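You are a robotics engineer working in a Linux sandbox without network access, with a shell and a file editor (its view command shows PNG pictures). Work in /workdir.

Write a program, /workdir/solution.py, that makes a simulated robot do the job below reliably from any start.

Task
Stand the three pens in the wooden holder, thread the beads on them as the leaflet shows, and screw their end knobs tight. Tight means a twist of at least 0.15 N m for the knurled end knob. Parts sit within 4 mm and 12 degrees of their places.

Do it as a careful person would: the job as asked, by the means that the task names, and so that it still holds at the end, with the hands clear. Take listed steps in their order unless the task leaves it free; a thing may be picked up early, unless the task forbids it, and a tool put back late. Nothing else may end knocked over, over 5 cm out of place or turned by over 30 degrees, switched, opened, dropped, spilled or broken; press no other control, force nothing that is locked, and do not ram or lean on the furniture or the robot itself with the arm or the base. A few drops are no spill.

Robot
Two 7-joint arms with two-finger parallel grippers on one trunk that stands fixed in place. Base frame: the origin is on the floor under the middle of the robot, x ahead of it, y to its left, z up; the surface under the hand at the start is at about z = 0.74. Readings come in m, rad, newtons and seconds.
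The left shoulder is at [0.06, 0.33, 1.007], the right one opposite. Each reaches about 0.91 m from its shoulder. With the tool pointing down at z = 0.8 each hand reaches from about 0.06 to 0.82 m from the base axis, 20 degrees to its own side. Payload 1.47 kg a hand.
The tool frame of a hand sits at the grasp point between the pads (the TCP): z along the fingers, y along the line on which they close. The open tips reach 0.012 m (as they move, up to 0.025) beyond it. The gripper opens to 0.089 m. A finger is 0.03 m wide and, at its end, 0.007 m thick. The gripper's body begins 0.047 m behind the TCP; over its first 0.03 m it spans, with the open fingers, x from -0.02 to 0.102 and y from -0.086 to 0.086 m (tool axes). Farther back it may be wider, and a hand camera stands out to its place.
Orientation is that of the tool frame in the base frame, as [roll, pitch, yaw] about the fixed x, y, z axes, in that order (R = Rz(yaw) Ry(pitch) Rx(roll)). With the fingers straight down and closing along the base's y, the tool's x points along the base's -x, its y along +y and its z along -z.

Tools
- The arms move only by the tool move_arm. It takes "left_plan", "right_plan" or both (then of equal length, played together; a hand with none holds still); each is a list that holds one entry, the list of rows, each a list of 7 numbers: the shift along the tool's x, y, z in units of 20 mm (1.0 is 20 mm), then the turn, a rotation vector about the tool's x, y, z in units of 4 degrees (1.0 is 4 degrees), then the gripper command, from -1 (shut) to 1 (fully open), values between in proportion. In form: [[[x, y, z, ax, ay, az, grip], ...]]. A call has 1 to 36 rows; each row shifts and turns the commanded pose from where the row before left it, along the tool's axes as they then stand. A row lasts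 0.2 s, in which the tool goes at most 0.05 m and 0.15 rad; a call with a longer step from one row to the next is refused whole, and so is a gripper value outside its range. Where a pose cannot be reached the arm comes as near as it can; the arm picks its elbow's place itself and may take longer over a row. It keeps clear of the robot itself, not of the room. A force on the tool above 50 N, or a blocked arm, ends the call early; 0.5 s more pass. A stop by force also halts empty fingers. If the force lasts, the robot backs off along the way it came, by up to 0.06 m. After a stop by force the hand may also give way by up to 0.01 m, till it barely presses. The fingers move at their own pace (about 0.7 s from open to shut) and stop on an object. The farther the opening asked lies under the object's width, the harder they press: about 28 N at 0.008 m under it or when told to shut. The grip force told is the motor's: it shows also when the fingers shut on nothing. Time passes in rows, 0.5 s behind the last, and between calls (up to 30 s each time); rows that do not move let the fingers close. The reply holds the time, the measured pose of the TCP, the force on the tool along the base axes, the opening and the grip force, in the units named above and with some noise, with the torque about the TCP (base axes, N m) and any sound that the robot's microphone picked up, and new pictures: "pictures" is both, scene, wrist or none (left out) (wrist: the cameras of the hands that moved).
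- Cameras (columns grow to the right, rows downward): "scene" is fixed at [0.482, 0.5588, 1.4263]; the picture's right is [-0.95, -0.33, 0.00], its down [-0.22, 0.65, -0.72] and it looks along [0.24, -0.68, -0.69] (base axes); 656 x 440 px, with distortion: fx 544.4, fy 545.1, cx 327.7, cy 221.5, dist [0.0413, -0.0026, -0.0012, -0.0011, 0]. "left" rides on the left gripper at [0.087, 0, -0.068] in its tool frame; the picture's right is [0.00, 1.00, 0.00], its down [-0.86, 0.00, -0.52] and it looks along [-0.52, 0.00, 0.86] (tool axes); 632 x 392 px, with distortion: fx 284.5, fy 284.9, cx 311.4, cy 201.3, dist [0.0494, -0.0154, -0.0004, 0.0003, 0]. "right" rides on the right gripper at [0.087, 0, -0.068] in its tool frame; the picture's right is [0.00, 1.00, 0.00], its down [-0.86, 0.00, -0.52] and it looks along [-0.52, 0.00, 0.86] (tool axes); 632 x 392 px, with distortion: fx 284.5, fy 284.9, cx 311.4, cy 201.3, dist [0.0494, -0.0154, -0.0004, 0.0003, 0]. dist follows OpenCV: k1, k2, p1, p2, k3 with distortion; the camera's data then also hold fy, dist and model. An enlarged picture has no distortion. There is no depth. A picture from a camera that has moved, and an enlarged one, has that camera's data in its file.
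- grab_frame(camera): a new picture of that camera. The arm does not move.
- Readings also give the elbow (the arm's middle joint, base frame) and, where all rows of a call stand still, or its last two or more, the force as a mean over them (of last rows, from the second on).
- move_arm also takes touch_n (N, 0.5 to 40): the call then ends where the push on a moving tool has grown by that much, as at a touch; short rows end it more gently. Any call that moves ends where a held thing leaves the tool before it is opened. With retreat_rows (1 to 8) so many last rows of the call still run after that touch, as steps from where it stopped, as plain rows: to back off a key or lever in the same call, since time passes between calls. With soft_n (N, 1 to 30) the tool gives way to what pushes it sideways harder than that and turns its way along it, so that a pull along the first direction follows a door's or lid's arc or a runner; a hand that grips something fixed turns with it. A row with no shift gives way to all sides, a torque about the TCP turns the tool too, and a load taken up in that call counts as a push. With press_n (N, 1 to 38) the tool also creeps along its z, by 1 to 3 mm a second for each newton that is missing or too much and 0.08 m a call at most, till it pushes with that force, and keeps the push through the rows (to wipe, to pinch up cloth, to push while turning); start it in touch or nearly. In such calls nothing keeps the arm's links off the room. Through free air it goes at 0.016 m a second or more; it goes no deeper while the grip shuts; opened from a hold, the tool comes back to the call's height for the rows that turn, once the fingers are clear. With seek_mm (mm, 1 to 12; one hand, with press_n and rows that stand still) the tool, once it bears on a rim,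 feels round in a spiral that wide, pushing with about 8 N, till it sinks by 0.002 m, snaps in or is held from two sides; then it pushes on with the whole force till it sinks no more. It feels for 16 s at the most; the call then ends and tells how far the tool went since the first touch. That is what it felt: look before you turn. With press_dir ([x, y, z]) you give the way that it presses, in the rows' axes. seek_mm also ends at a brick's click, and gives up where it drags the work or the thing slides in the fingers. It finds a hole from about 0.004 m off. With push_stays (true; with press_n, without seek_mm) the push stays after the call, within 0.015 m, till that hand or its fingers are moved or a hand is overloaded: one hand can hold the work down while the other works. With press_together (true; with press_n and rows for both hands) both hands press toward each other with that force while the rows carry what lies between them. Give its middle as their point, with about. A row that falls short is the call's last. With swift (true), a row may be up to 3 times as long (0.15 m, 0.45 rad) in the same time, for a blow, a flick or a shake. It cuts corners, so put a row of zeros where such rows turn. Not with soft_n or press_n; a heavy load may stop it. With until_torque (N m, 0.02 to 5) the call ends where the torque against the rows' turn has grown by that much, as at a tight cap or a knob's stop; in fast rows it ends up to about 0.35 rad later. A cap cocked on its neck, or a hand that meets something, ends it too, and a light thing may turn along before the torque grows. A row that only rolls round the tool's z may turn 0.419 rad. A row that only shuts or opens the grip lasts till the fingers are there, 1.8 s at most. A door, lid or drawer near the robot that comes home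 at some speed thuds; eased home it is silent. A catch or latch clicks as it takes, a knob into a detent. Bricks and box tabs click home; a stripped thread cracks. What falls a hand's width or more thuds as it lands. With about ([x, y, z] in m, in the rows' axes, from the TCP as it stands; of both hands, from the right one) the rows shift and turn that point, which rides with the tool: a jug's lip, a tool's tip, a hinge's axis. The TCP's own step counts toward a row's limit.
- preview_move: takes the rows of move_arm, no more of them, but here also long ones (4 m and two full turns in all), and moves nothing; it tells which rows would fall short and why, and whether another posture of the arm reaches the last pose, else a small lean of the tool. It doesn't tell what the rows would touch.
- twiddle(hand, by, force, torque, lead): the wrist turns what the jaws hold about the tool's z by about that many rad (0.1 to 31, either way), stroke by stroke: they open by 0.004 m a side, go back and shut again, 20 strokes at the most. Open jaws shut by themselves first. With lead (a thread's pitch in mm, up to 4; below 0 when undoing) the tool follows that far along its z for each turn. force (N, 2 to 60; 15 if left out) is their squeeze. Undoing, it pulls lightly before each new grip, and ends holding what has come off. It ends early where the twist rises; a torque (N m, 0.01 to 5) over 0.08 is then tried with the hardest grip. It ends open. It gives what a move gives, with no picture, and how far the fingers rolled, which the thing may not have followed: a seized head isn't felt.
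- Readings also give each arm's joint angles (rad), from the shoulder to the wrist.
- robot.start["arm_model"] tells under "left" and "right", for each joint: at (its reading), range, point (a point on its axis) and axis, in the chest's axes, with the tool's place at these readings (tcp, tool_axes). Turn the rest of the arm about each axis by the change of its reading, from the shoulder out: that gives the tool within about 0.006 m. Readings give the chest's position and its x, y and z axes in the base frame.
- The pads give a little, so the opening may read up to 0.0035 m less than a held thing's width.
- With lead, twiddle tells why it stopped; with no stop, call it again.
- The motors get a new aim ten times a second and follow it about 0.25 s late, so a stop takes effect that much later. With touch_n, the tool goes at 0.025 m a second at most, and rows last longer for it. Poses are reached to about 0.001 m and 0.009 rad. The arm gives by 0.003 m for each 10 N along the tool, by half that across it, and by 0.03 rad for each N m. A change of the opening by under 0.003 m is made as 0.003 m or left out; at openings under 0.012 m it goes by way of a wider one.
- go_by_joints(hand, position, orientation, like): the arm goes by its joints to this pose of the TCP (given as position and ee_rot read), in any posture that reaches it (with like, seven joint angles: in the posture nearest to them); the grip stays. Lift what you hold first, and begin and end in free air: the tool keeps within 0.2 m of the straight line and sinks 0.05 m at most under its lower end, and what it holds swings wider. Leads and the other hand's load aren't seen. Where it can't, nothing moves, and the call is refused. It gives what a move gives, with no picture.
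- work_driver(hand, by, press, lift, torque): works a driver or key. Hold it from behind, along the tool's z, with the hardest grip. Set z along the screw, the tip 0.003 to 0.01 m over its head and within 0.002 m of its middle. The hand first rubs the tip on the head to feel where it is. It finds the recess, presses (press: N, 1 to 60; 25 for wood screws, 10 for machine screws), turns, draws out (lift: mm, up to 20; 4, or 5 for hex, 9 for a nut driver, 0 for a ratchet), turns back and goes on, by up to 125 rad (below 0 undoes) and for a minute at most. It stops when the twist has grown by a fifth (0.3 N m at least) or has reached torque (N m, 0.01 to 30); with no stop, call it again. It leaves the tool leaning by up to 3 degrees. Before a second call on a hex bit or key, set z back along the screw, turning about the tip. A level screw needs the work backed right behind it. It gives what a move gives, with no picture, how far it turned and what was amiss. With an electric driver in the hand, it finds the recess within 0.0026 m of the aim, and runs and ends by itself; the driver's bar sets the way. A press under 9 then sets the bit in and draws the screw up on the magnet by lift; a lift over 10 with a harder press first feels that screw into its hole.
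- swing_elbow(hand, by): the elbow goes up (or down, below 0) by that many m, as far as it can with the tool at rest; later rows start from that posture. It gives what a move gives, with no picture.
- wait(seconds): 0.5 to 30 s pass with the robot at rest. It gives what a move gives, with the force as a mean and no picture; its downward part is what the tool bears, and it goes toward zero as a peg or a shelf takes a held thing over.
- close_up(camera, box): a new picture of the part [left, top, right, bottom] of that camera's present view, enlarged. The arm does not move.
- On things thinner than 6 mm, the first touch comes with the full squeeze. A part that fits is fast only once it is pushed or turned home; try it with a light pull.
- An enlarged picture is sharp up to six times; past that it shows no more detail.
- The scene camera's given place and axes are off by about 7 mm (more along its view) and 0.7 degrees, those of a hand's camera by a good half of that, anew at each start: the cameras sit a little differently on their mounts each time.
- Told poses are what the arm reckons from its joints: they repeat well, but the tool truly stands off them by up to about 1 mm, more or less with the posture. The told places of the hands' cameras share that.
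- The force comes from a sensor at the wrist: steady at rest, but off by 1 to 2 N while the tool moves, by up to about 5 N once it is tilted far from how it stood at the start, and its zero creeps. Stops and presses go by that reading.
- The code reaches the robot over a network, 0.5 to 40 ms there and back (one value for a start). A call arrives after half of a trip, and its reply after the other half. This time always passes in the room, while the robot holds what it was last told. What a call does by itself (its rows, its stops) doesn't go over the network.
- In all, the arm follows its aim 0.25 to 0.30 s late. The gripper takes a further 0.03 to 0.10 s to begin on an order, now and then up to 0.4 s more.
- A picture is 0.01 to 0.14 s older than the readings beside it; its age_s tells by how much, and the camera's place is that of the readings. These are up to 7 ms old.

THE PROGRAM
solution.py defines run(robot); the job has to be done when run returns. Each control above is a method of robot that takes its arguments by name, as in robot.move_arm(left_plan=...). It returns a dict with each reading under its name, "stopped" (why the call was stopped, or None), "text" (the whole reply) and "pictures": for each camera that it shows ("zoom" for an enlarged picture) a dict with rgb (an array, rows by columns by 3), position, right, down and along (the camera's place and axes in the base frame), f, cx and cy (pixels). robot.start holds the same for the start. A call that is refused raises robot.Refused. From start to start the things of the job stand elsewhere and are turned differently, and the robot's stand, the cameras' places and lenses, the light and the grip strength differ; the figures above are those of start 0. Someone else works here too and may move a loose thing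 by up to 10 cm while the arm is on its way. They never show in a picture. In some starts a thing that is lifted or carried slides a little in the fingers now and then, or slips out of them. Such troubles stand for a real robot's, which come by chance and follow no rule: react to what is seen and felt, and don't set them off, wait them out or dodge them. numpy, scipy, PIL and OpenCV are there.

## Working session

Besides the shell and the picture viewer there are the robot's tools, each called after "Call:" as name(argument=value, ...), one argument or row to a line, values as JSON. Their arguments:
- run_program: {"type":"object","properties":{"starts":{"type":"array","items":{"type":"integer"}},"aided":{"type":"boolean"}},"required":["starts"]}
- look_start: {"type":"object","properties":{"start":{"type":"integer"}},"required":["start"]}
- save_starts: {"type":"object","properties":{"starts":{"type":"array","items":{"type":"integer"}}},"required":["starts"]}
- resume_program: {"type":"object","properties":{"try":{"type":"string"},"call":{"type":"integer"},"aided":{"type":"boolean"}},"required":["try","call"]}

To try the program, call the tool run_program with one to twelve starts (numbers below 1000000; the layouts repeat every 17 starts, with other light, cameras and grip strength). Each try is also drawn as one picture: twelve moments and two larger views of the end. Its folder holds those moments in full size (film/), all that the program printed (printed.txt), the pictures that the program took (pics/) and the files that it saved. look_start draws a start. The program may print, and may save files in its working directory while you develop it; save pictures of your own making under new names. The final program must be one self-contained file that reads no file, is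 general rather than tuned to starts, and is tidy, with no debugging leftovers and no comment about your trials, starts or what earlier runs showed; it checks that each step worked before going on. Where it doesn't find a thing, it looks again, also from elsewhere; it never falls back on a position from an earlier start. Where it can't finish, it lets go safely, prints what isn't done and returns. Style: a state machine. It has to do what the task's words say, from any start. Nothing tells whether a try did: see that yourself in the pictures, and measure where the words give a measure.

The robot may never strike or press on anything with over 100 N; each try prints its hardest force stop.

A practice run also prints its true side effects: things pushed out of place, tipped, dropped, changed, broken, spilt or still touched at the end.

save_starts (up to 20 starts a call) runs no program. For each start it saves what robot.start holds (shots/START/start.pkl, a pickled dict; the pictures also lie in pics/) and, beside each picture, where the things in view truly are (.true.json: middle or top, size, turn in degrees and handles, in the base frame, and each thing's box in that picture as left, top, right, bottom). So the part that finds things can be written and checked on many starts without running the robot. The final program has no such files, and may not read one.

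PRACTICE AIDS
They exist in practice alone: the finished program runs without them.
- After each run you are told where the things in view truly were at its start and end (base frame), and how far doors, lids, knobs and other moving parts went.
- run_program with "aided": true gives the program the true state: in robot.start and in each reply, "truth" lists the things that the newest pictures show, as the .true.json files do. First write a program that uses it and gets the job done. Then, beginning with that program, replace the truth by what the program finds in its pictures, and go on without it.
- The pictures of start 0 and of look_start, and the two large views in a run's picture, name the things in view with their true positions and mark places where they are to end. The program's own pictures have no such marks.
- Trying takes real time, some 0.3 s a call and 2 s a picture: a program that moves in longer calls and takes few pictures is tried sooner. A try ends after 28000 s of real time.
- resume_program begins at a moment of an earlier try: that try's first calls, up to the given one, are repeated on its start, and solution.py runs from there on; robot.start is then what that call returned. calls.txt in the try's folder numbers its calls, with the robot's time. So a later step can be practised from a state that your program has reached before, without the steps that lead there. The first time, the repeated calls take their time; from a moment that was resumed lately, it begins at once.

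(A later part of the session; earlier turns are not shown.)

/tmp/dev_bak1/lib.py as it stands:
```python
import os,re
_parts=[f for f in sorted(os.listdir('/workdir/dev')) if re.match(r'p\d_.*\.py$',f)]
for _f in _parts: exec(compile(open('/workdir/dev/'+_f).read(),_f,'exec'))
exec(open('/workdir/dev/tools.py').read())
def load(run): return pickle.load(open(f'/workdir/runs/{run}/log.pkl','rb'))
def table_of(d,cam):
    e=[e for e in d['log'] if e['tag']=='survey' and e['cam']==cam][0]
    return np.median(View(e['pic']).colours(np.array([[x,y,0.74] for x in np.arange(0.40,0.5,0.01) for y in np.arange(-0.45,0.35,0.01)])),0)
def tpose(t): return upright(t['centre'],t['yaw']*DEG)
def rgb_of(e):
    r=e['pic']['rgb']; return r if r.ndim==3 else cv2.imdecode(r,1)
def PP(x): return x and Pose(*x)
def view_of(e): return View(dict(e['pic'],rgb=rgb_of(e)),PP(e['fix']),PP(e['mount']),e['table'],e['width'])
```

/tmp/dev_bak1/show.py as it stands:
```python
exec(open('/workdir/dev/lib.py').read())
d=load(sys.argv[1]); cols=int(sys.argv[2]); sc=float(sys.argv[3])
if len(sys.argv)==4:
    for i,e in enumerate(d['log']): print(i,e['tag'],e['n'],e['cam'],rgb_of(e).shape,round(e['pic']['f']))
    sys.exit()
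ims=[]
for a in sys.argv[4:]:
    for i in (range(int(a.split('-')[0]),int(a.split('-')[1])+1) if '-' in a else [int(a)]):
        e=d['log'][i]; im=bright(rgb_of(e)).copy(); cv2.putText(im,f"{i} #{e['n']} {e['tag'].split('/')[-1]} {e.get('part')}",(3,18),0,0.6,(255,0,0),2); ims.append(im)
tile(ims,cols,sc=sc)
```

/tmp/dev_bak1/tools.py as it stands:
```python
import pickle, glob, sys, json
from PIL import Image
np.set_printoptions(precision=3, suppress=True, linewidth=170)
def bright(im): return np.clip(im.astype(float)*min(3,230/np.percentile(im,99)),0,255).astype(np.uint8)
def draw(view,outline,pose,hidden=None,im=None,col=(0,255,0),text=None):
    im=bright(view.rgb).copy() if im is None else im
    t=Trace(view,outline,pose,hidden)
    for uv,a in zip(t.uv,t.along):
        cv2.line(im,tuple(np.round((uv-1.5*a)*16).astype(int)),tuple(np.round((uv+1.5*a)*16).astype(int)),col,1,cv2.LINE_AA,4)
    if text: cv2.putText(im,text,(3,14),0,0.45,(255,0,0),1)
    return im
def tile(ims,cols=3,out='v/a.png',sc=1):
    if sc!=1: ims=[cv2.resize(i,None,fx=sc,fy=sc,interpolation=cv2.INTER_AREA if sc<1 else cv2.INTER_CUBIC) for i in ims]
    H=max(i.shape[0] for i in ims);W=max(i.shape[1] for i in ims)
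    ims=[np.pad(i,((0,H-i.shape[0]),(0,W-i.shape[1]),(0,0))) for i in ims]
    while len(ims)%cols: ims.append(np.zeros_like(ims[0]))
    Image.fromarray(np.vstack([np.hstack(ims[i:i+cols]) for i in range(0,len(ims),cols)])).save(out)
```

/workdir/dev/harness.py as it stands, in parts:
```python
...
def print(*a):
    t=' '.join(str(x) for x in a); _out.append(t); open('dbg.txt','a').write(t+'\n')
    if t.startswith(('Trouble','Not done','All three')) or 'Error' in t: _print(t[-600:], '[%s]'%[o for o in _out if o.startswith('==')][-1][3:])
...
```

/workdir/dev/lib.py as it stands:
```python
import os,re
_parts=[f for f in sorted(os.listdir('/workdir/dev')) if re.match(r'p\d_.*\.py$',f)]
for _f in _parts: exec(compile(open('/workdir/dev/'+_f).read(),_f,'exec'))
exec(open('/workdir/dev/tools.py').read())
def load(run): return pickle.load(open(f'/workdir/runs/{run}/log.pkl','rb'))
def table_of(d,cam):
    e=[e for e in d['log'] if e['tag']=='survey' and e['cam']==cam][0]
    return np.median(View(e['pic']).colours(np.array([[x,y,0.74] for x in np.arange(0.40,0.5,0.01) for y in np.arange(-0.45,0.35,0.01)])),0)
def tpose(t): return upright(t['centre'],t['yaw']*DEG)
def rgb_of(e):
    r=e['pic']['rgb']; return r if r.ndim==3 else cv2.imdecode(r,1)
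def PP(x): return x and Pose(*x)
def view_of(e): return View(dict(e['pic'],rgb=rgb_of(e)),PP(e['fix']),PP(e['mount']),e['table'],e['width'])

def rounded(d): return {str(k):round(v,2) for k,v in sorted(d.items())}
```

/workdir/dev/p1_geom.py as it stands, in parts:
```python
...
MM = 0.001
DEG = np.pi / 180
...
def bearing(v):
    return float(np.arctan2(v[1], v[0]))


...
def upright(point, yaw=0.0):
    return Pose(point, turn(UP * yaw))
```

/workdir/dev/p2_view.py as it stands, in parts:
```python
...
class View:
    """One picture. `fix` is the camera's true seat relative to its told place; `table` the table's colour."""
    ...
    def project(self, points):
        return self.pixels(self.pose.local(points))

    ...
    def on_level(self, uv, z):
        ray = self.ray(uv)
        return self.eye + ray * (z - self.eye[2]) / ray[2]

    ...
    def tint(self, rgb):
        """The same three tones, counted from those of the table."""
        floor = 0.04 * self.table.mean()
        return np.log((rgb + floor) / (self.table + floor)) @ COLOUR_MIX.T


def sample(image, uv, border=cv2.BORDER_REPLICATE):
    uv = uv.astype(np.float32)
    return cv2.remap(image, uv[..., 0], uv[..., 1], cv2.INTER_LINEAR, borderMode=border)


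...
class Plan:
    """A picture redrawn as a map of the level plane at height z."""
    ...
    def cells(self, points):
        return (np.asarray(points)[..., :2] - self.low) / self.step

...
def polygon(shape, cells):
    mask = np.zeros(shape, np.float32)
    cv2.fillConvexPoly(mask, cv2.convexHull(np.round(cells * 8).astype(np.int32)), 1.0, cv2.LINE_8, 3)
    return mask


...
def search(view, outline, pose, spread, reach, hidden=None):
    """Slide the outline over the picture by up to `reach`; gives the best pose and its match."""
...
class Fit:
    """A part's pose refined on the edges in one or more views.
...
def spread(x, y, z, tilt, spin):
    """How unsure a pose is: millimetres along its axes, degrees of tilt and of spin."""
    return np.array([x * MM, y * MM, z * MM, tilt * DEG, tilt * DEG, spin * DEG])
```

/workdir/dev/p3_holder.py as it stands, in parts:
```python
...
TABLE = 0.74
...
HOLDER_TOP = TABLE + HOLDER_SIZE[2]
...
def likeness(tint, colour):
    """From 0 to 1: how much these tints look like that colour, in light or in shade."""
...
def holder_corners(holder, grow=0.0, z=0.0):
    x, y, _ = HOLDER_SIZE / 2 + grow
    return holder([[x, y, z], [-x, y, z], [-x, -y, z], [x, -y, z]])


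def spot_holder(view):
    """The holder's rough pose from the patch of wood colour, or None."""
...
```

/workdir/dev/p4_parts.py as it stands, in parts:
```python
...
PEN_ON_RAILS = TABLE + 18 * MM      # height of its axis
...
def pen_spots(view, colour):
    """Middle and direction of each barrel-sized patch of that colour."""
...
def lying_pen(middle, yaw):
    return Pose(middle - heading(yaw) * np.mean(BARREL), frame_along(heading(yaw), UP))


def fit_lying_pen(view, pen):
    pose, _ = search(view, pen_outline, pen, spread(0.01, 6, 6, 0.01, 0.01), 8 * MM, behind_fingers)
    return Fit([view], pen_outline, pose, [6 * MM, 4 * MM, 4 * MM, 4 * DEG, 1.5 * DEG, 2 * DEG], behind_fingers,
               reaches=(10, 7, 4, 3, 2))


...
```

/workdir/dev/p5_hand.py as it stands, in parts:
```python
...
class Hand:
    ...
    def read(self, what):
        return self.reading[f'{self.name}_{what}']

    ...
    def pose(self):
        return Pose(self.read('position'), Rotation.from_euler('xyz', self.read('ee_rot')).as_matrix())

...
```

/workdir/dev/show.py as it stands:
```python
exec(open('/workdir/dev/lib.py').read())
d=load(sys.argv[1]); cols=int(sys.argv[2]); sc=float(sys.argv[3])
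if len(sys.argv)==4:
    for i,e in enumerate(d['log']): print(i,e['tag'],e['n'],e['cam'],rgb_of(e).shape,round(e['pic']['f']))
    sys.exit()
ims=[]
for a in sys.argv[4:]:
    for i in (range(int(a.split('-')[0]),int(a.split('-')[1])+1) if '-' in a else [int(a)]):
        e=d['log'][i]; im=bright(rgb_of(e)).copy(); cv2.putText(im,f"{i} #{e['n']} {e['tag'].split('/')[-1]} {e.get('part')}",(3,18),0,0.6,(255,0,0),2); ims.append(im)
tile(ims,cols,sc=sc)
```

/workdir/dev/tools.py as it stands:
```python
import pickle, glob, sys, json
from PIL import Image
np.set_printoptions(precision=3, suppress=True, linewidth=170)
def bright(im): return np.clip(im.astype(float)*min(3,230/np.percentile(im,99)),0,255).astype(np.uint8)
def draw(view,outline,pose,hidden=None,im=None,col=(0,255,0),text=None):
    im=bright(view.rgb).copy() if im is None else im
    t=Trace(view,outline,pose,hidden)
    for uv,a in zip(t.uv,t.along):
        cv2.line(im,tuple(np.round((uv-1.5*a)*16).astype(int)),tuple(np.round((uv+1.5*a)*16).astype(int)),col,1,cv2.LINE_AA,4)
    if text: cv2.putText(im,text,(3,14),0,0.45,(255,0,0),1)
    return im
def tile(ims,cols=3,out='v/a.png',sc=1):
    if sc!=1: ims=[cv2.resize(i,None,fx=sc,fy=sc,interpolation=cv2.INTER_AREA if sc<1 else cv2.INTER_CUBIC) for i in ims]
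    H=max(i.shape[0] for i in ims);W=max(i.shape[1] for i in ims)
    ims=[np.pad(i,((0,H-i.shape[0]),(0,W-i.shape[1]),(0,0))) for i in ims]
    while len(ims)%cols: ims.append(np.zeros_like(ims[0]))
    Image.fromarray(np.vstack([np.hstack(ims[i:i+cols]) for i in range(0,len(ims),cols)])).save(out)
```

```bash
cd /workdir; sed -n 402,412p runs/022_start4/calls.txt; tail -1 runs/022_start4/dbg.txt; tail -1 runs/022_start0/dbg.txt; ls runs/022_start4/film | head -20; grep -n "elbow" runs/022_start4/dbg.txt | head -8 | cut -c1-200; python dev/show.py 022_start0 3 0.6 | grep "track_holder 5\|find_holder 5\|pick_pen\|find_holder [0-9] "; cat dev/kin.py | head -40
```

```text
402 578.3 s move_arm
403 579.7 s move_arm
404 583.2 s move_arm
405 586.8 s move_arm
406 588.9 s move_arm
407 589.0 s grab_frame
408 591.6 s move_arm
409 592.5 s move_arm
410 593.5 s move_arm
411 596.4 s move_arm
412 600.6 s move_arm
margins {'left elbow': (0.566, 126, 'stand_pen'), 'left': (0.2, 'q7', 70, 'stand_pen'), 'right elbow': (0.475, 408, 'tighten_knob'), 'right': (0.17, 'q7', 806, 'tighten_knob')} t 1717.3
margins {'left elbow': (0.548, 138, 'stand_pen'), 'left': (0.16, 'q1', 643, 'find_holder/travel'), 'right elbow': (0.457, 396, 'tighten_knob/use/park/travel'), 'right': (0.39, 'q7', 505, 'tighten_knob/withdraw')} t 1175.3
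00_0s.png
01_52s.png
02_104s.png
03_165s.png
04_261s.png
05_402s.png
06_554s.png
07_733s.png
08_925s.png
09_1149s.png
10_1424s.png
11_1717s.png
201:   elbow right [-0.0542, -0.0862, 1.1338] [0.0119, -0.22, 1.2789] [-0.271  0.15  -0.12 ]
211:   elbow left [-0.0498, 0.0951, 1.1521] [0.0349, 0.2589, 1.295] [ 0.418 -0.063 -0.39 ]
316:margins {'left elbow': (0.566, 126, 'stand_pen'), 'left': (0.2, 'q7', 70, 'stand_pen'), 'right elbow': (0.475, 408, 'tighten_knob'), 'right': (0.17, 'q7', 806, 'tighten_knob')} t 1717.3
2 find_holder 7 right (392, 632, 3) 284
22 pick_pen/refit_pen 54 left (389, 632, 3) 335
23 pick_pen/refit_pen 57 left (389, 632, 3) 302
32 pick_pen/refit_pen 82 left (389, 632, 3) 368
33 pick_pen/refit_pen 85 left (389, 632, 3) 324
36 pick_pen/refit_pen 94 left (389, 632, 3) 343
37 pick_pen/refit_pen 97 left (389, 632, 3) 302
46 pick_pen/refit_pen 121 left (389, 632, 3) 335
47 pick_pen/refit_pen 124 left (389, 632, 3) 302
156 tighten_knob/track_holder 524 right (392, 632, 3) 284
157 find_holder 529 right (392, 632, 3) 284
158 find_holder 532 left (392, 632, 3) 284
159 find_holder 535 right (392, 632, 3) 284
160 find_holder 538 left (392, 632, 3) 284
161 find_holder 541 right (392, 632, 3) 284
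162 find_holder 544 left (392, 632, 3) 284
163 find_holder 550 right (392, 632, 3) 284
164 find_holder 553 left (392, 632, 3) 284
165 find_holder 556 right (392, 632, 3) 284
166 find_holder 559 left (392, 632, 3) 284
167 find_holder 562 right (392, 632, 3) 284
168 find_holder 565 left (392, 632, 3) 284
169 find_holder 571 right (392, 632, 3) 284
170 find_holder 574 left (392, 632, 3) 284
171 find_holder 577 right (392, 632, 3) 284
172 find_holder 580 left (392, 632, 3) 284
173 find_holder 583 right (392, 632, 3) 284
174 find_holder 586 left (392, 632, 3) 284
175 find_holder 592 right (392, 632, 3) 284
176 find_holder 595 left (392, 632, 3) 284
177 find_holder 598 right (392, 632, 3) 284
class Kin:
    def __init__(s, start, hand):
        m=start['arm_model'][hand]
        s.c=np.array(start['chest position']); s.A=np.array(start['chest axes']).T
        s.at=np.array(m['at']); s.rng=np.array(m['range']); s.pt=np.array(m['point']); s.ax=np.array(m['axis'])
        s.ax/=np.linalg.norm(s.ax,axis=1)[:,None]
        s.tcp=np.array(m['tcp']); s.R0=np.array(m['tool_axes']).T
    def fk(s,q):
        R=s.A.copy(); t=s.c.copy(); P=[];A=[]
        for i in range(7):
            P.append(R@s.pt[i]+t); A.append(R@s.ax[i])
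            Ri=cv2.Rodrigues(s.ax[i]*(q[i]-s.at[i]))[0]
            t=t+R@(s.pt[i]-Ri@s.pt[i]); R=R@Ri
        return R@s.tcp+t, R@s.R0, np.array(P), np.array(A)
    def ik(s,p,R,q0,n=80,pref=None):
        q=np.array(q0,float)
        for i in range(n):
            p1,R1,P,A=s.fk(q)
            e=np.r_[p-p1,0.3*cv2.Rodrigues(R@R1.T)[0].ravel()]
            if np.linalg.norm(e)<2e-5 and (pref is None or i>20): break
            J=np.vstack([np.cross(A,p1-P).T,0.3*A.T])
            Ji=J.T@np.linalg.inv(J@J.T+1e-4*np.eye(6))
            d=Ji@e
            if pref is not None and i<=20: d+=0.3*(np.eye(7)-Ji@J)@(pref-q)
            d*=min(1,0.3/max(1e-9,np.abs(d).max()))
            q=np.clip(q+d,s.rng[:,0]+0.03,s.rng[:,1]-0.03)
        return q,np.linalg.norm(e)
    def best(s,p,R,qnow,side,tries=24,seed=0):
        rng=np.random.default_rng(seed); out=[]
        for t in range(tries):
            q0=np.array(qnow,float) if t==0 else np.array([rng.uniform(-1,1.5),rng.uniform(0,1),rng.uniform(-1,1),rng.uniform(1,2.4),rng.uniform(-3,3),rng.uniform(0.5,2),rng.uniform(-3,3)])
            q,e=s.ik(p,R,q0)
            if e>2e-4: continue
            P=s.fk(q)[2]
            margin=np.minimum(q-s.rng[:,0],s.rng[:,1]-q).min()
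            c=0.1*np.abs(q-qnow).sum()+3*max(0,0.4-margin)-3*(P[3][2]-1.2)-3*min(P[4][2],0.95)+5*max(0,0.25-side*P[3][1])+2*max(0,0.4-abs(q[5]))
            out.append((c,q))
        out.sort(key=lambda a:a[0]); return out[0][1] if out else None
def goj(g,h,p,R):
    K=Kin(g.r.start,h); p=np.array(p,float)
```

View /workdir/runs/022_start4/film.png

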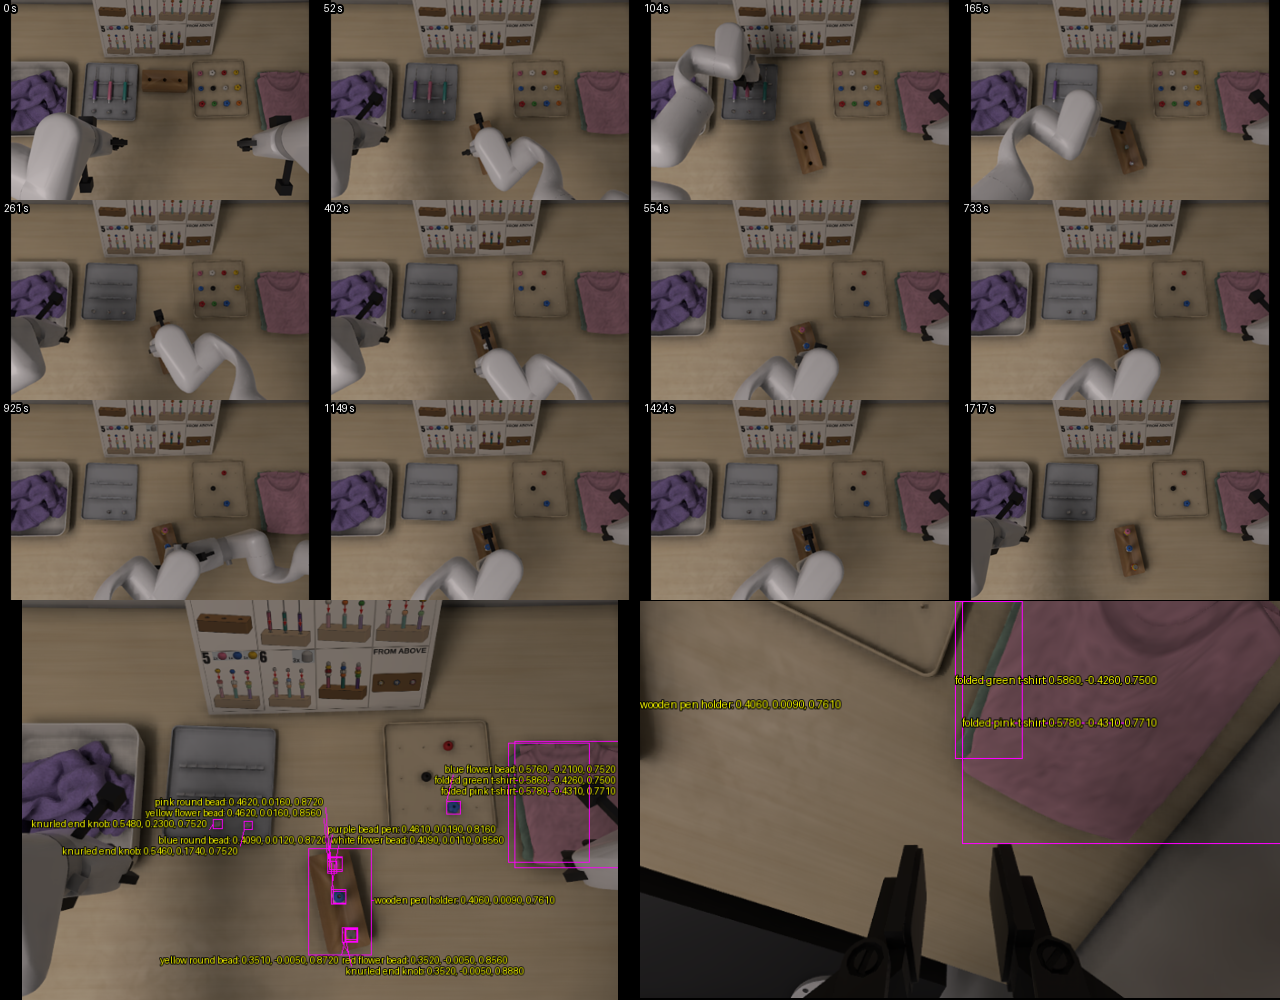

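```bash
cd /workdir && python - <<'E'
exec(open('/workdir/dev/lib.py').read())
ims=[]
for s in (11,13,6):
    st=pickle.load(open(f'shots/{s}/start.pkl','rb'))
    print(s,st['right_elbow'],st['left_elbow'],st['pictures']['scene']['position'])
    ims.append(bright(st['pictures']['scene']['rgb']))
d=load('022_start0')
for i in (156,157,158): ims.append(bright(rgb_of(d['log'][i])))
ims=[cv2.resize(i,(632,400)) for i in ims]
tile(ims,3,sc=0.8)
for s in range(17):
    st=pickle.load(open(f'shots/{s}/start.pkl','rb')); print(s,np.round(st['right_elbow'],2),np.round(st['left_elbow'],2),np.round(st['right_joint angles'][:3],1),np.round(st['left_joint angles'][:3],1))
print(np.array(st['arm_model']['right']['range']).T)
E
```

```text
11 [0.095, -0.3982, 1.295] [0.0459, 0.4589, 1.2749] [0.251 0.139 1.685]
13 [0.0961, -0.311, 1.3018] [0.0519, 0.3961, 1.297] [0.369 0.159 1.717]
6 [0.056, -0.4921, 1.257] [0.0502, 0.3561, 1.303] [0.337 0.108 1.675]
0 [ 0.08 -0.45  1.28] [0.04 0.36 1.3 ] [ 1.4 -0.5 -0.8] [ 0.7 -0.3 -0.3]
1 [ 0.09 -0.43  1.29] [0.05 0.36 1.3 ] [ 1.5 -0.5 -0.8] [ 0.7 -0.2 -0.2]
2 [ 0.09 -0.41  1.29] [0.06 0.35 1.3 ] [ 1.4 -0.4 -0.9] [ 0.7 -0.2 -0.2]
3 [ 0.04 -0.52  1.24] [0.07 0.34 1.3 ] [ 1.3 -0.8 -0.7] [ 0.7 -0.2 -0.2]
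4 [ 0.07 -0.47  1.27] [0.02 0.38 1.3 ] [ 1.4 -0.6 -0.8] [ 0.7 -0.4 -0.3]
5 [ 0.08 -0.46  1.27] [0.03 0.39 1.3 ] [ 1.4 -0.6 -0.8] [ 0.9 -0.4 -0.3]
6 [ 0.06 -0.49  1.26] [0.05 0.36 1.3 ] [ 1.3 -0.7 -0.7] [ 0.9 -0.3 -0.2]
7 [ 0.08 -0.47  1.27] [0.05 0.41 1.29] [ 1.4 -0.6 -0.8] [ 1.1 -0.4 -0.7]
8 [-0.04 -0.24  1.27] [0.07 0.34 1.3 ] [-0.7 -0.6 -0.1] [ 0.8 -0.2 -0.3]
9 [ 0.08 -0.45  1.28] [0.02 0.37 1.3 ] [ 1.4 -0.5 -0.8] [ 0.7 -0.4 -0.3]
10 [-0.03 -0.24  1.28] [0.05 0.36 1.3 ] [-0.8 -0.6 -0. ] [ 0.7 -0.3 -0.3]
11 [ 0.1 -0.4  1.3] [0.05 0.46 1.27] [ 1.5 -0.3 -0.9] [ 1.1 -0.5 -0.9]
12 [ 0.06 -0.48  1.26] [0.05 0.4  1.3 ] [ 1.3 -0.6 -0.8] [ 1.1 -0.4 -0.4]
13 [ 0.1  -0.31  1.3 ] [0.05 0.4  1.3 ] [ 0.4 -0.   0.1] [ 1.  -0.4 -0.5]
14 [ 0.19 -0.46  1.24] [0.07 0.35 1.3 ] [-1.1  0.6  1.5] [ 0.9 -0.2 -0.4]
15 [ 0.09 -0.4   1.29] [0.06 0.35 1.3 ] [ 1.5 -0.3 -0.9] [ 0.7 -0.2 -0.2]
16 [ 0.07 -0.47  1.27] [0.08 0.33 1.3 ] [ 1.4 -0.6 -0.8] [ 0.7 -0.1 -0.2]
[[-3.054 -2.025 -3.054 -0.052 -3.054 -1.658 -3.054]
 [ 3.054  2.059  3.054  3.159  3.054  3.107  3.054]]
```

View /workdir/v/a.png

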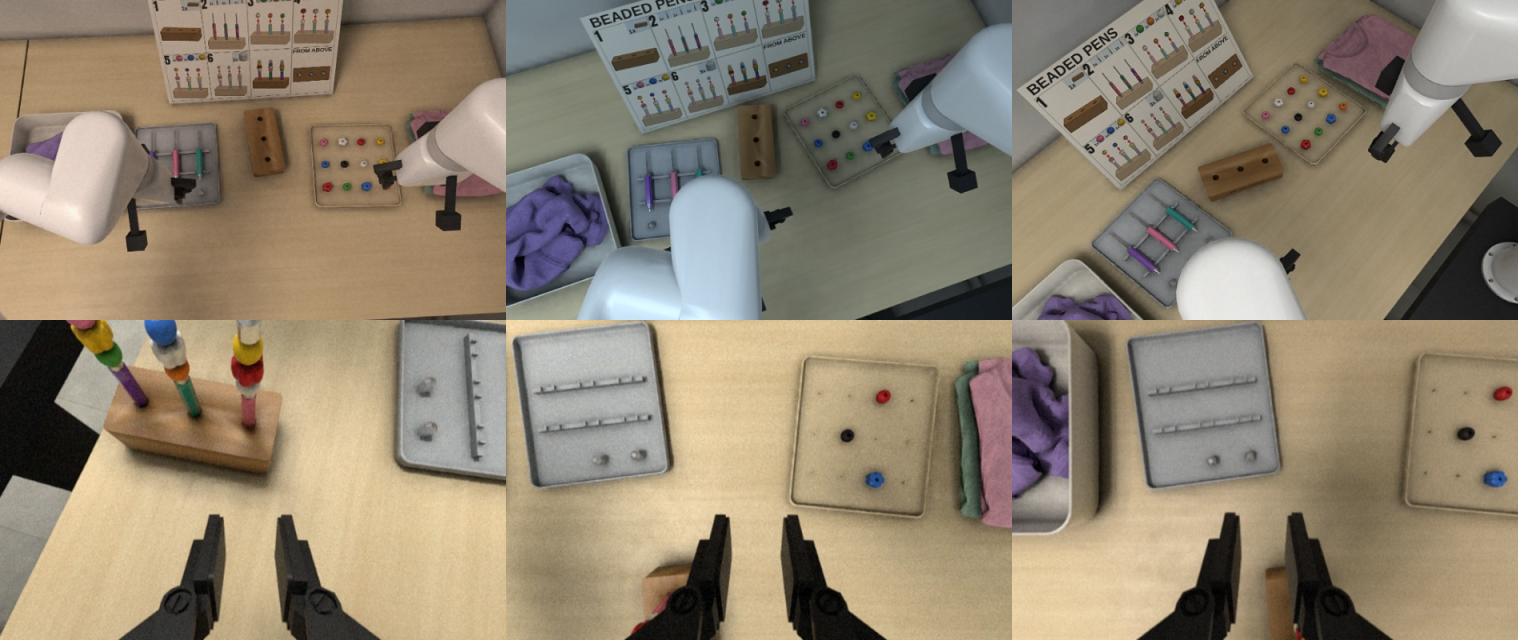

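```bash
cd /workdir && python - <<'E'
exec(open('/workdir/dev/lib.py').read())
import json,glob
ims=[]
for s in (4,11,13,15):
    st=pickle.load(open(f'shots/{s}/start.pkl','rb'))
    v=View(st['pictures']['scene'])
    x,y=np.meshgrid(np.arange(1.15,0.2,-0.002),np.arange(0.0,-0.7,-0.002),indexing='ij')
    uv=v.project(np.stack([x,y,0*x+0.74],-1)); im=bright(sample(v.rgb,uv,cv2.BORDER_CONSTANT)).copy()
    for yy in (-0.4,-0.5,-0.6): c=int(-yy/0.002); im[::6,c]=(255,0,0); cv2.putText(im,str(yy),(c-20,12),0,0.4,(255,0,0),1)
    cv2.putText(im,str(s),(3,18),0,0.6,(255,0,0),2); ims.append(im)
tile(ims,4,sc=1)
for s in range(17):
    t=json.load(open(glob.glob(f'/workdir/shots/{s}/pics/*scene.true.json')[0])); t=t if isinstance(t,list) else t.get('things',t)
    print(s,[x['centre'][:2] for x in t if 'pink t-shirt' in x['name']],end=' ')
E
```

```text
0 [] 1 [] 2 [] 3 [] 4 [] 5 [] 6 [] 7 [] 8 [] 9 [] 10 [] 11 [] 12 [] 13 [] 14 [] 15 [] 16 [] 
```

View /workdir/v/a.png

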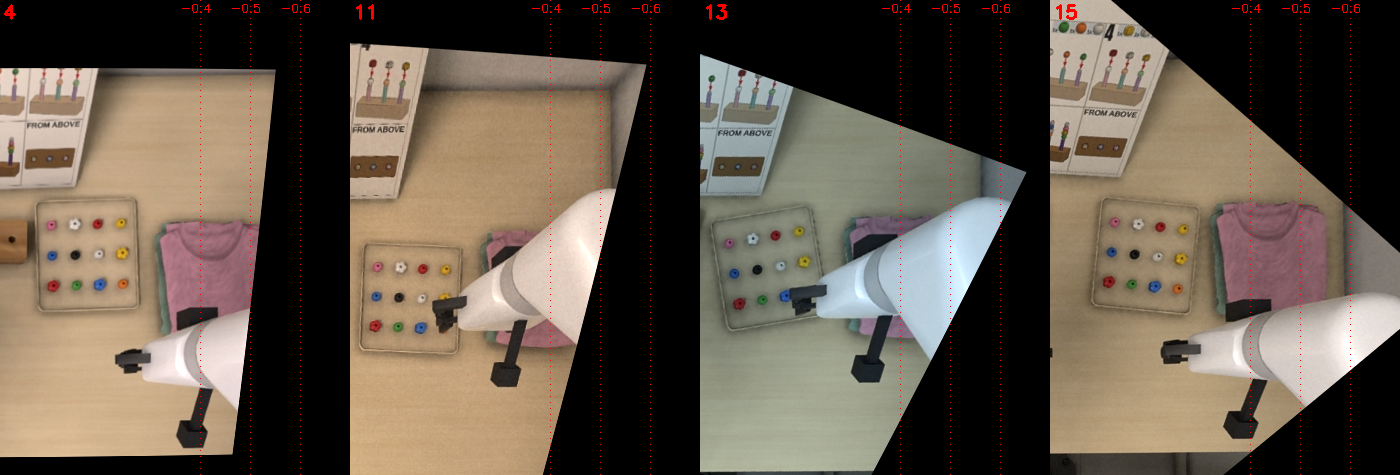

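```bash
cd /workdir && grep -n -B7 -A12 "teal pen is not" runs/022_start0/dbg.txt | cut -c1-200; grep -n -B6 -A10 "met something" runs/022_start0/dbg.txt | cut -c1-200; grep -h "seated\|standing\|held pen" runs/022_start[04]/dbg.txt | cut -c1-190; python dev/show.py 022_start0 3 0.75 32 33 36 37
```

```text
21-   holder moved 2.0
22-   standing [ 0.301 -0.143 -0.333] [-0.014  0.013  1.   ] {'barrel': 0.99, 'collar': 0.85, 'end': 0.61, 'rod': 0.75}
23-== 77 find_part teal pen t=131
24-   candidate [0.738 0.108 0.758] [0.785 0.114 0.756] [-0.991 -0.131  0.001] {'barrel': 0.9, 'cone': 0.4, 'end': 0.95, 'rod': 0.33}
25-== 80 pick_pen teal pen t=135
26-   pen [-0.412  1.739  3.163] {'barrel': 0.95, 'cone': 0.28, 'end': 0.77, 'rod': 0.39}
27-   pen [0.941 0.247 1.454] {'barrel': 0.91, 'cone': 0.34, 'end': 0.8, 'rod': 0.44}
28:Trouble: the teal pen is not in the fingers.
29-== 86 recover teal pen t=142
30-== 89 find_part teal pen t=146
31-   candidate [0.74  0.108 0.758] [0.692 0.102 0.756] [0.99  0.14  0.011] {'barrel': 0.92, 'cone': 0.65, 'end': 0.99, 'rod': 0.89}
32-== 92 pick_pen teal pen t=149
33-   pen [0.061 0.938 2.617] {'barrel': 0.96, 'collar': 0.67, 'cone': 0.79, 'end': 0.8, 'rod': 0.59}
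34-   pen [-0.682  0.293  0.087] {'barrel': 0.88, 'collar': 0.76, 'cone': 0.82, 'end': 0.65, 'rod': 0.7}
35-== 99 stand_pen teal pen t=158
36-   held pen [-0.054 -0.304 -0.819] [ 0.165 -1.246  0.032] {'barrel': 0.91, 'collar': 0.71, 'cone': 0.57, 'end': 0.71, 'rod': 0.88} 0.0135
37-   held pen [-0.846  0.109 -0.096] [ 0.084  0.52  -0.132] {'barrel': 0.71, 'collar': 0.67, 'cone': 0.68, 'end': 0.68, 'rod': 0.81} 0.0135
38-   hole [ 0.575 -0.236  0.004] 0.96 16 [-0.846, 1.018, 1.016, 2.251, 0.935, 0.956, -2.578]
39-   seated None 14 [ 0.412 -0.062 13.953] [1.4, -8.6, -0.7]
40-   standing [-0.552 -0.446 -0.092] [ 0.014 -0.019  1.   ] {'barrel': 0.93, 'collar': 0.93, 'end': 0.31, 'rod': 0.94}
124-   candidate [ 0.684 -0.306  0.754] [0.52, 0.91] [ 0.683 -0.307  0.751] [-0.001  0.     1.   ]
125-      tint [-0.271  0.123  1.15 ] yellow 1.0
126-== 263 pick_turned yellow flower bead t=368
127-   grasp right -41 [ 0.  0. 18.] [ 0.  0. -1.]
128-   part [0.445 0.413 1.535] [ 683.84  -306.14   752.108] {'bore': 0.99, 'mouth': 0.94, 'rim': 0.88}
129-   part [ 0.037 -0.111  0.397] [ 683.877 -306.251  752.505] {'bore': 0.97, 'mouth': 0.9, 'rim': 0.87}
130:Trouble: the fingers met something beside the yellow flower bead.
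131-== 269 recover yellow flower bead t=376
132-== 271 find_part yellow flower bead t=378
133-   candidate [ 0.684 -0.308  0.754] [0.58, 0.87] [ 0.683 -0.307  0.748] [ 0.005 -0.005  1.   ]
134-      tint [-0.323  0.125  1.07 ] yellow 0.98
135-== 274 pick_turned yellow flower bead t=381
136-   grasp right -78 [ 0.  0. 18.] [ 0.  0. -1.]
137-   part [ 0.853 -0.132  4.443] [ 683.833 -306.647  752.3  ] {'bore': 0.99, 'mouth': 0.9, 'rim': 0.86}
138-   part [ 0.042 -0.061  0.166] [ 683.875 -306.708  752.466] {'bore': 0.99, 'mouth': 0.86, 'rim': 0.85}
139-== 282 thread_bead yellow flower bead t=392
140-   rod [-0.012  0.218  0.005] {'edge': 0.99, 'rod': 0.93, 'top': 0.64}
   held pen [-0.719 -0.049 -0.083] [ 0.303  0.407 -0.201] {'barrel': 0.85, 'collar': 0.88, 'cone': 0.56, 'end': 0.5, 'rod': 0.89} 0.0135
   held pen [ 0.859 -0.002  0.291] [-0.013 -0.222  0.236] {'barrel': 0.83, 'collar': 0.9, 'cone': 0.6, 'end': 0.53, 'rod': 0.71} 0.0135
   seated None 7 [-0.102 -0.57   6.875] [1.4, -7.3, -0.7]
   standing [ 0.301 -0.143 -0.333] [-0.014  0.013  1.   ] {'barrel': 0.99, 'collar': 0.85, 'end': 0.61, 'rod': 0.75}
   held pen [-0.054 -0.304 -0.819] [ 0.165 -1.246  0.032] {'barrel': 0.91, 'collar': 0.71, 'cone': 0.57, 'end': 0.71, 'rod': 0.88} 0.0135
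   held pen [-0.846  0.109 -0.096] [ 0.084  0.52  -0.132] {'barrel': 0.71, 'collar': 0.67, 'cone': 0.68, 'end': 0.68, 'rod': 0.81} 0.0135
   seated None 14 [ 0.412 -0.062 13.953] [1.4, -8.6, -0.7]
   standing [-0.552 -0.446 -0.092] [ 0.014 -0.019  1.   ] {'barrel': 0.93, 'collar': 0.93, 'end': 0.31, 'rod': 0.94}
   held pen [-0.774 -0.256 -0.869] [0.22  0.662 0.04 ] {'barrel': 0.7, 'collar': 0.93, 'cone': 0.56, 'end': 0.51, 'rod': 0.96} 0.0135
   held pen [-0.271  0.278  0.014] [ 0.152  0.22  -0.2  ] {'barrel': 0.75, 'collar': 0.92, 'cone': 0.42, 'end': 0.55, 'rod': 0.91} 0.0135
   seated None 11 [ 0.256 -0.421 11.446] [1.5, -7.2, -1.0]
   standing [ 0.05  -0.115  1.012] [-0.001  0.001  1.   ] {'barrel': 0.94, 'collar': 0.96, 'end': 0.2, 'rod': 0.95}
   held pen [-0.423 -0.122  0.241] [-0.014  0.891  0.061] {'barrel': 0.85, 'collar': 0.91, 'cone': 0.79, 'end': 0.68, 'rod': 0.86} 0.0137
   held pen [ 0.418  0.025 -0.195] [ 0.016 -0.416  0.067] {'barrel': 0.71, 'collar': 0.96, 'cone': 0.79, 'end': 0.6, 'rod': 0.91} 0.0137
   seated None 1 [ 0.521  0.146 -0.095] [-0.1, -1.2, -1.8]
   standing [0.08  0.003 0.054] [-0.  0.  1.] {'barrel': 0.92, 'collar': 0.92, 'end': 0.64, 'rod': 0.97}
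   held pen [-1.316 -0.014  0.528] [0.062 1.239 0.202] {'barrel': 0.8, 'collar': 0.91, 'cone': 0.49, 'end': 0.58, 'rod': 0.83} 0.0137
   held pen [ 0.49   0.055 -0.432] [ 0.024 -0.741  0.023] {'barrel': 0.71, 'collar': 0.89, 'cone': 0.59, 'end': 0.51, 'rod': 0.89} 0.0137
   seated None 0 [ 0.066 -0.359  0.187] [0.2, -1.3, -2.4]
   standing [ 0.33  -0.247 -0.096] [-0.002  0.005  1.   ] {'barrel': 0.93, 'collar': 0.93, 'end': 0.27, 'rod': 0.93}
   held pen [-1.142 -0.127  0.451] [0.036 1.358 0.169] {'barrel': 0.71, 'collar': 0.94, 'cone': 0.28, 'end': 0.69, 'rod': 0.81} 0.0137
   held pen [-0.044  0.006 -0.096] [ 0.007 -0.047  0.142] {'barrel': 0.79, 'collar': 0.91, 'cone': 0.42, 'end': 0.66, 'rod': 0.97} 0.0137
   seated None 0 [-0.059 -0.415 -0.009] [0.7, -1.4, -2.8]
   standing [ 0.055 -0.43  -0.956] [-0.004 -0.004  1.   ] {'barrel': 0.92, 'collar': 0.85, 'end': 0.5, 'rod': 0.91}
```

View /workdir/v/a.png

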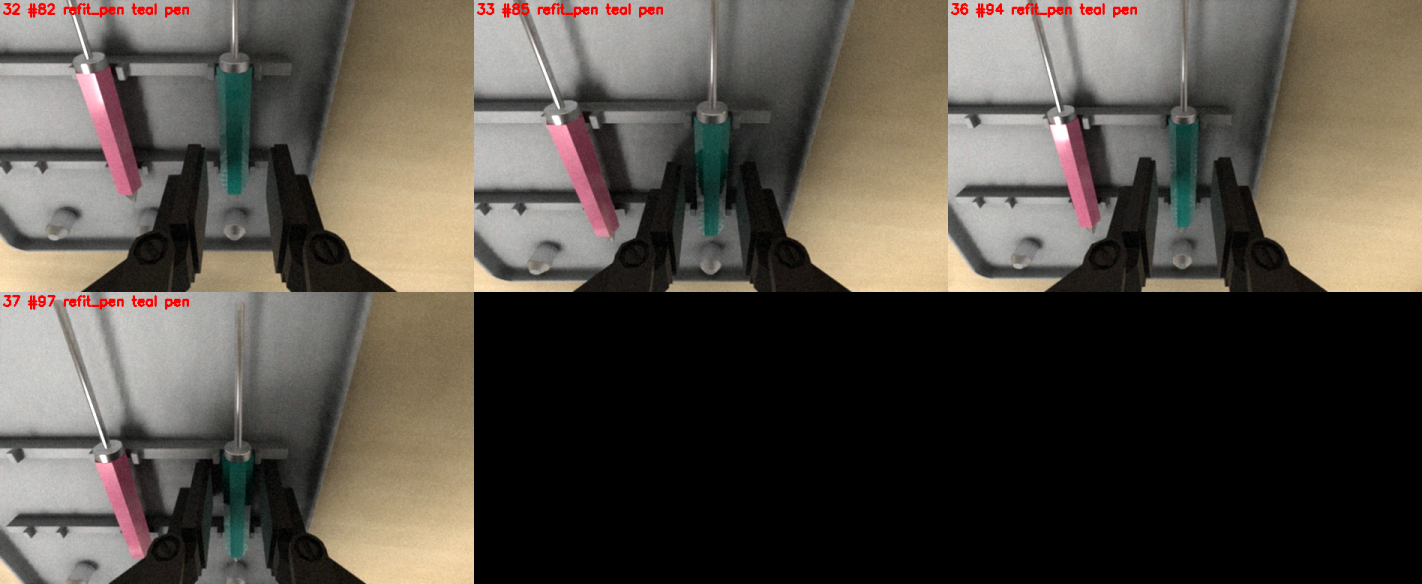

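```bash
cd /workdir && cat > /tmp/t.py <<'E'
exec(open('/workdir/dev/lib.py').read())
d=load('022_start0'); L=d['log']
for i in (30,31): print(i,L[i]['tag'])
wide,view=view_of(L[30]),view_of(L[31]); ims=[]
for middle,yaw in pen_spots(wide,'teal'):
    for half in (0,np.pi):
        for z in (PEN_ON_RAILS,TABLE+7*MM):
            f=fit_lying_pen(view,lying_pen(view.on_level(view.project(middle),z),yaw+half)); print(half,z,f.pose.p,f.pose.axis,round(f.share,2),f.count,rounded(f.support))
v=view_of(L[156]); h=PP(L[156]['holder']); print(h.p,bearing(h.R[:,0])/DEG)
r=spot_holder(v); print(r and (r.p,bearing(r.R[:,0])/DEG))
for a in (0,-5,-10,-15):
    p,_=search(v,holder_outline,h*upright([0,0,0],a*DEG),spread(8,8,.01,.01,.1),15*MM,behind_fingers)
    f=Fit([v],holder_outline,p,spread(5,5,0.3,0.05,4),behind_fingers,reaches=(10,7,4,3,2)); print(a,round(_,2),f.pose.p,bearing(f.pose.R[:,0])/DEG,rounded(f.support))
for i in range(157,163):
    v=view_of(L[i]); r=spot_holder(v); print(i,r and r.p)
tile([bright(rgb_of(L[i])) for i in (30,31,159)],3,sc=0.75)
E
python /tmp/t.py
```

```text
30 find_part/see_pen
31 find_part/see_pen
0 0.758 [0.691 0.102 0.757] [ 0.992  0.13  -0.003] 0.74 80 {'barrel': 0.78, 'cone': 0.53, 'end': 0.84, 'rod': 0.62}
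0 0.747 [0.691 0.1   0.753] [0.991 0.134 0.007] 0.73 80 {'barrel': 0.88, 'cone': 0.44, 'end': 0.65, 'rod': 0.56}
3.141592653589793 0.758 [0.785 0.114 0.756] [-0.991 -0.131 -0.   ] 0.76 82 {'barrel': 0.91, 'cone': 0.39, 'end': 0.98, 'rod': 0.32}
3.141592653589793 0.747 [0.785 0.113 0.753] [-0.992 -0.128  0.01 ] 0.73 82 {'barrel': 0.92, 'cone': 0.4, 'end': 0.8, 'rod': 0.35}
[0.415 0.02  0.782] -163.71674017207297
None
0 0.34 [0.417 0.024 0.782] -164.17359338556653 {'end': 0.47, 'side': 0.36}
-5 0.48 [0.412 0.03  0.782] -174.61103687662595 {'end': 0.88, 'side': 0.88}
-10 0.72 [0.412 0.03  0.782] -174.6353962283724 {'end': 0.88, 'side': 0.89}
-15 0.53 [0.413 0.018 0.782] -174.61219631274184 {'end': 0.89, 'side': 0.67}
157 None
158 None
159 None
160 None
161 None
162 None
```

View /workdir/v/a.png

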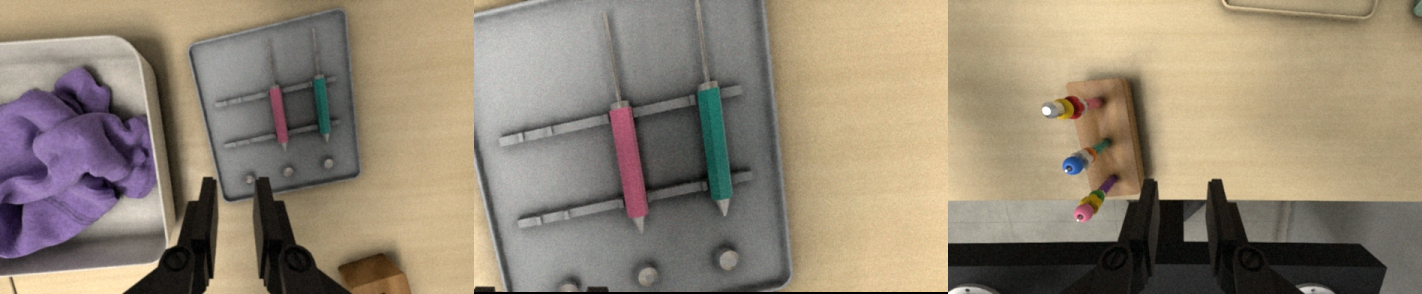

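```bash
cd /workdir && cat > /tmp/t.py <<'E'
exec(open('/workdir/dev/lib.py').read())
d=load('022_start0'); L=d['log']; ims=[]
for run,idx in (('022_start0',(156,159,160)),('022_start4',(143,138))):
  L=load(run)['log']
  for i in idx:
    v=view_of(L[i]); plan=Plan(v,HOLDER_TOP,(0.28,-0.14),(0.58,0.16),step=1*MM)
    like=likeness(plan.tint,'wood')*plan.seen; h=PP(L[i]['holder'])
    m=polygon(like.shape,plan.cells(holder_corners(h,-0.008)))>0
    print(i,np.percentile(plan.tint[m&plan.seen],[25,50,75],axis=0).T.round(2).tolist(),(like[m]>0.25).mean().round(2),np.median(plan.tint[~m&plan.seen],0))
    ims.append(np.vstack([bright(sample(v.rgb,plan.uv)),np.dstack([like*255]*3).astype(np.uint8)]))
tile(ims,5,sc=0.9)
E
python /tmp/t.py
```

```text
156 [[-0.65, -0.49, -0.34], [0.14, 0.16, 0.2], [0.11, 0.17, 0.23]] 0.81 [-0.023  0.008  0.011]
159 [[-0.55, -0.41, -0.27], [0.14, 0.16, 0.2], [0.12, 0.16, 0.23]] 0.81 [0.11  0.007 0.008]
160 [[-0.92, -0.77, -0.58], [0.05, 0.19, 0.22], [0.07, 0.25, 0.31]] 0.6 [-0.194 -0.002 -0.008]
143 [[-0.8, -0.62, -0.5], [0.15, 0.18, 0.21], [0.11, 0.18, 0.25]] 0.77 [-0.145  0.015  0.024]
138 [[-0.44, -0.27, -0.17], [0.13, 0.16, 0.18], [0.14, 0.2, 0.27]] 0.23 [ 0.057 -0.003 -0.012]
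```

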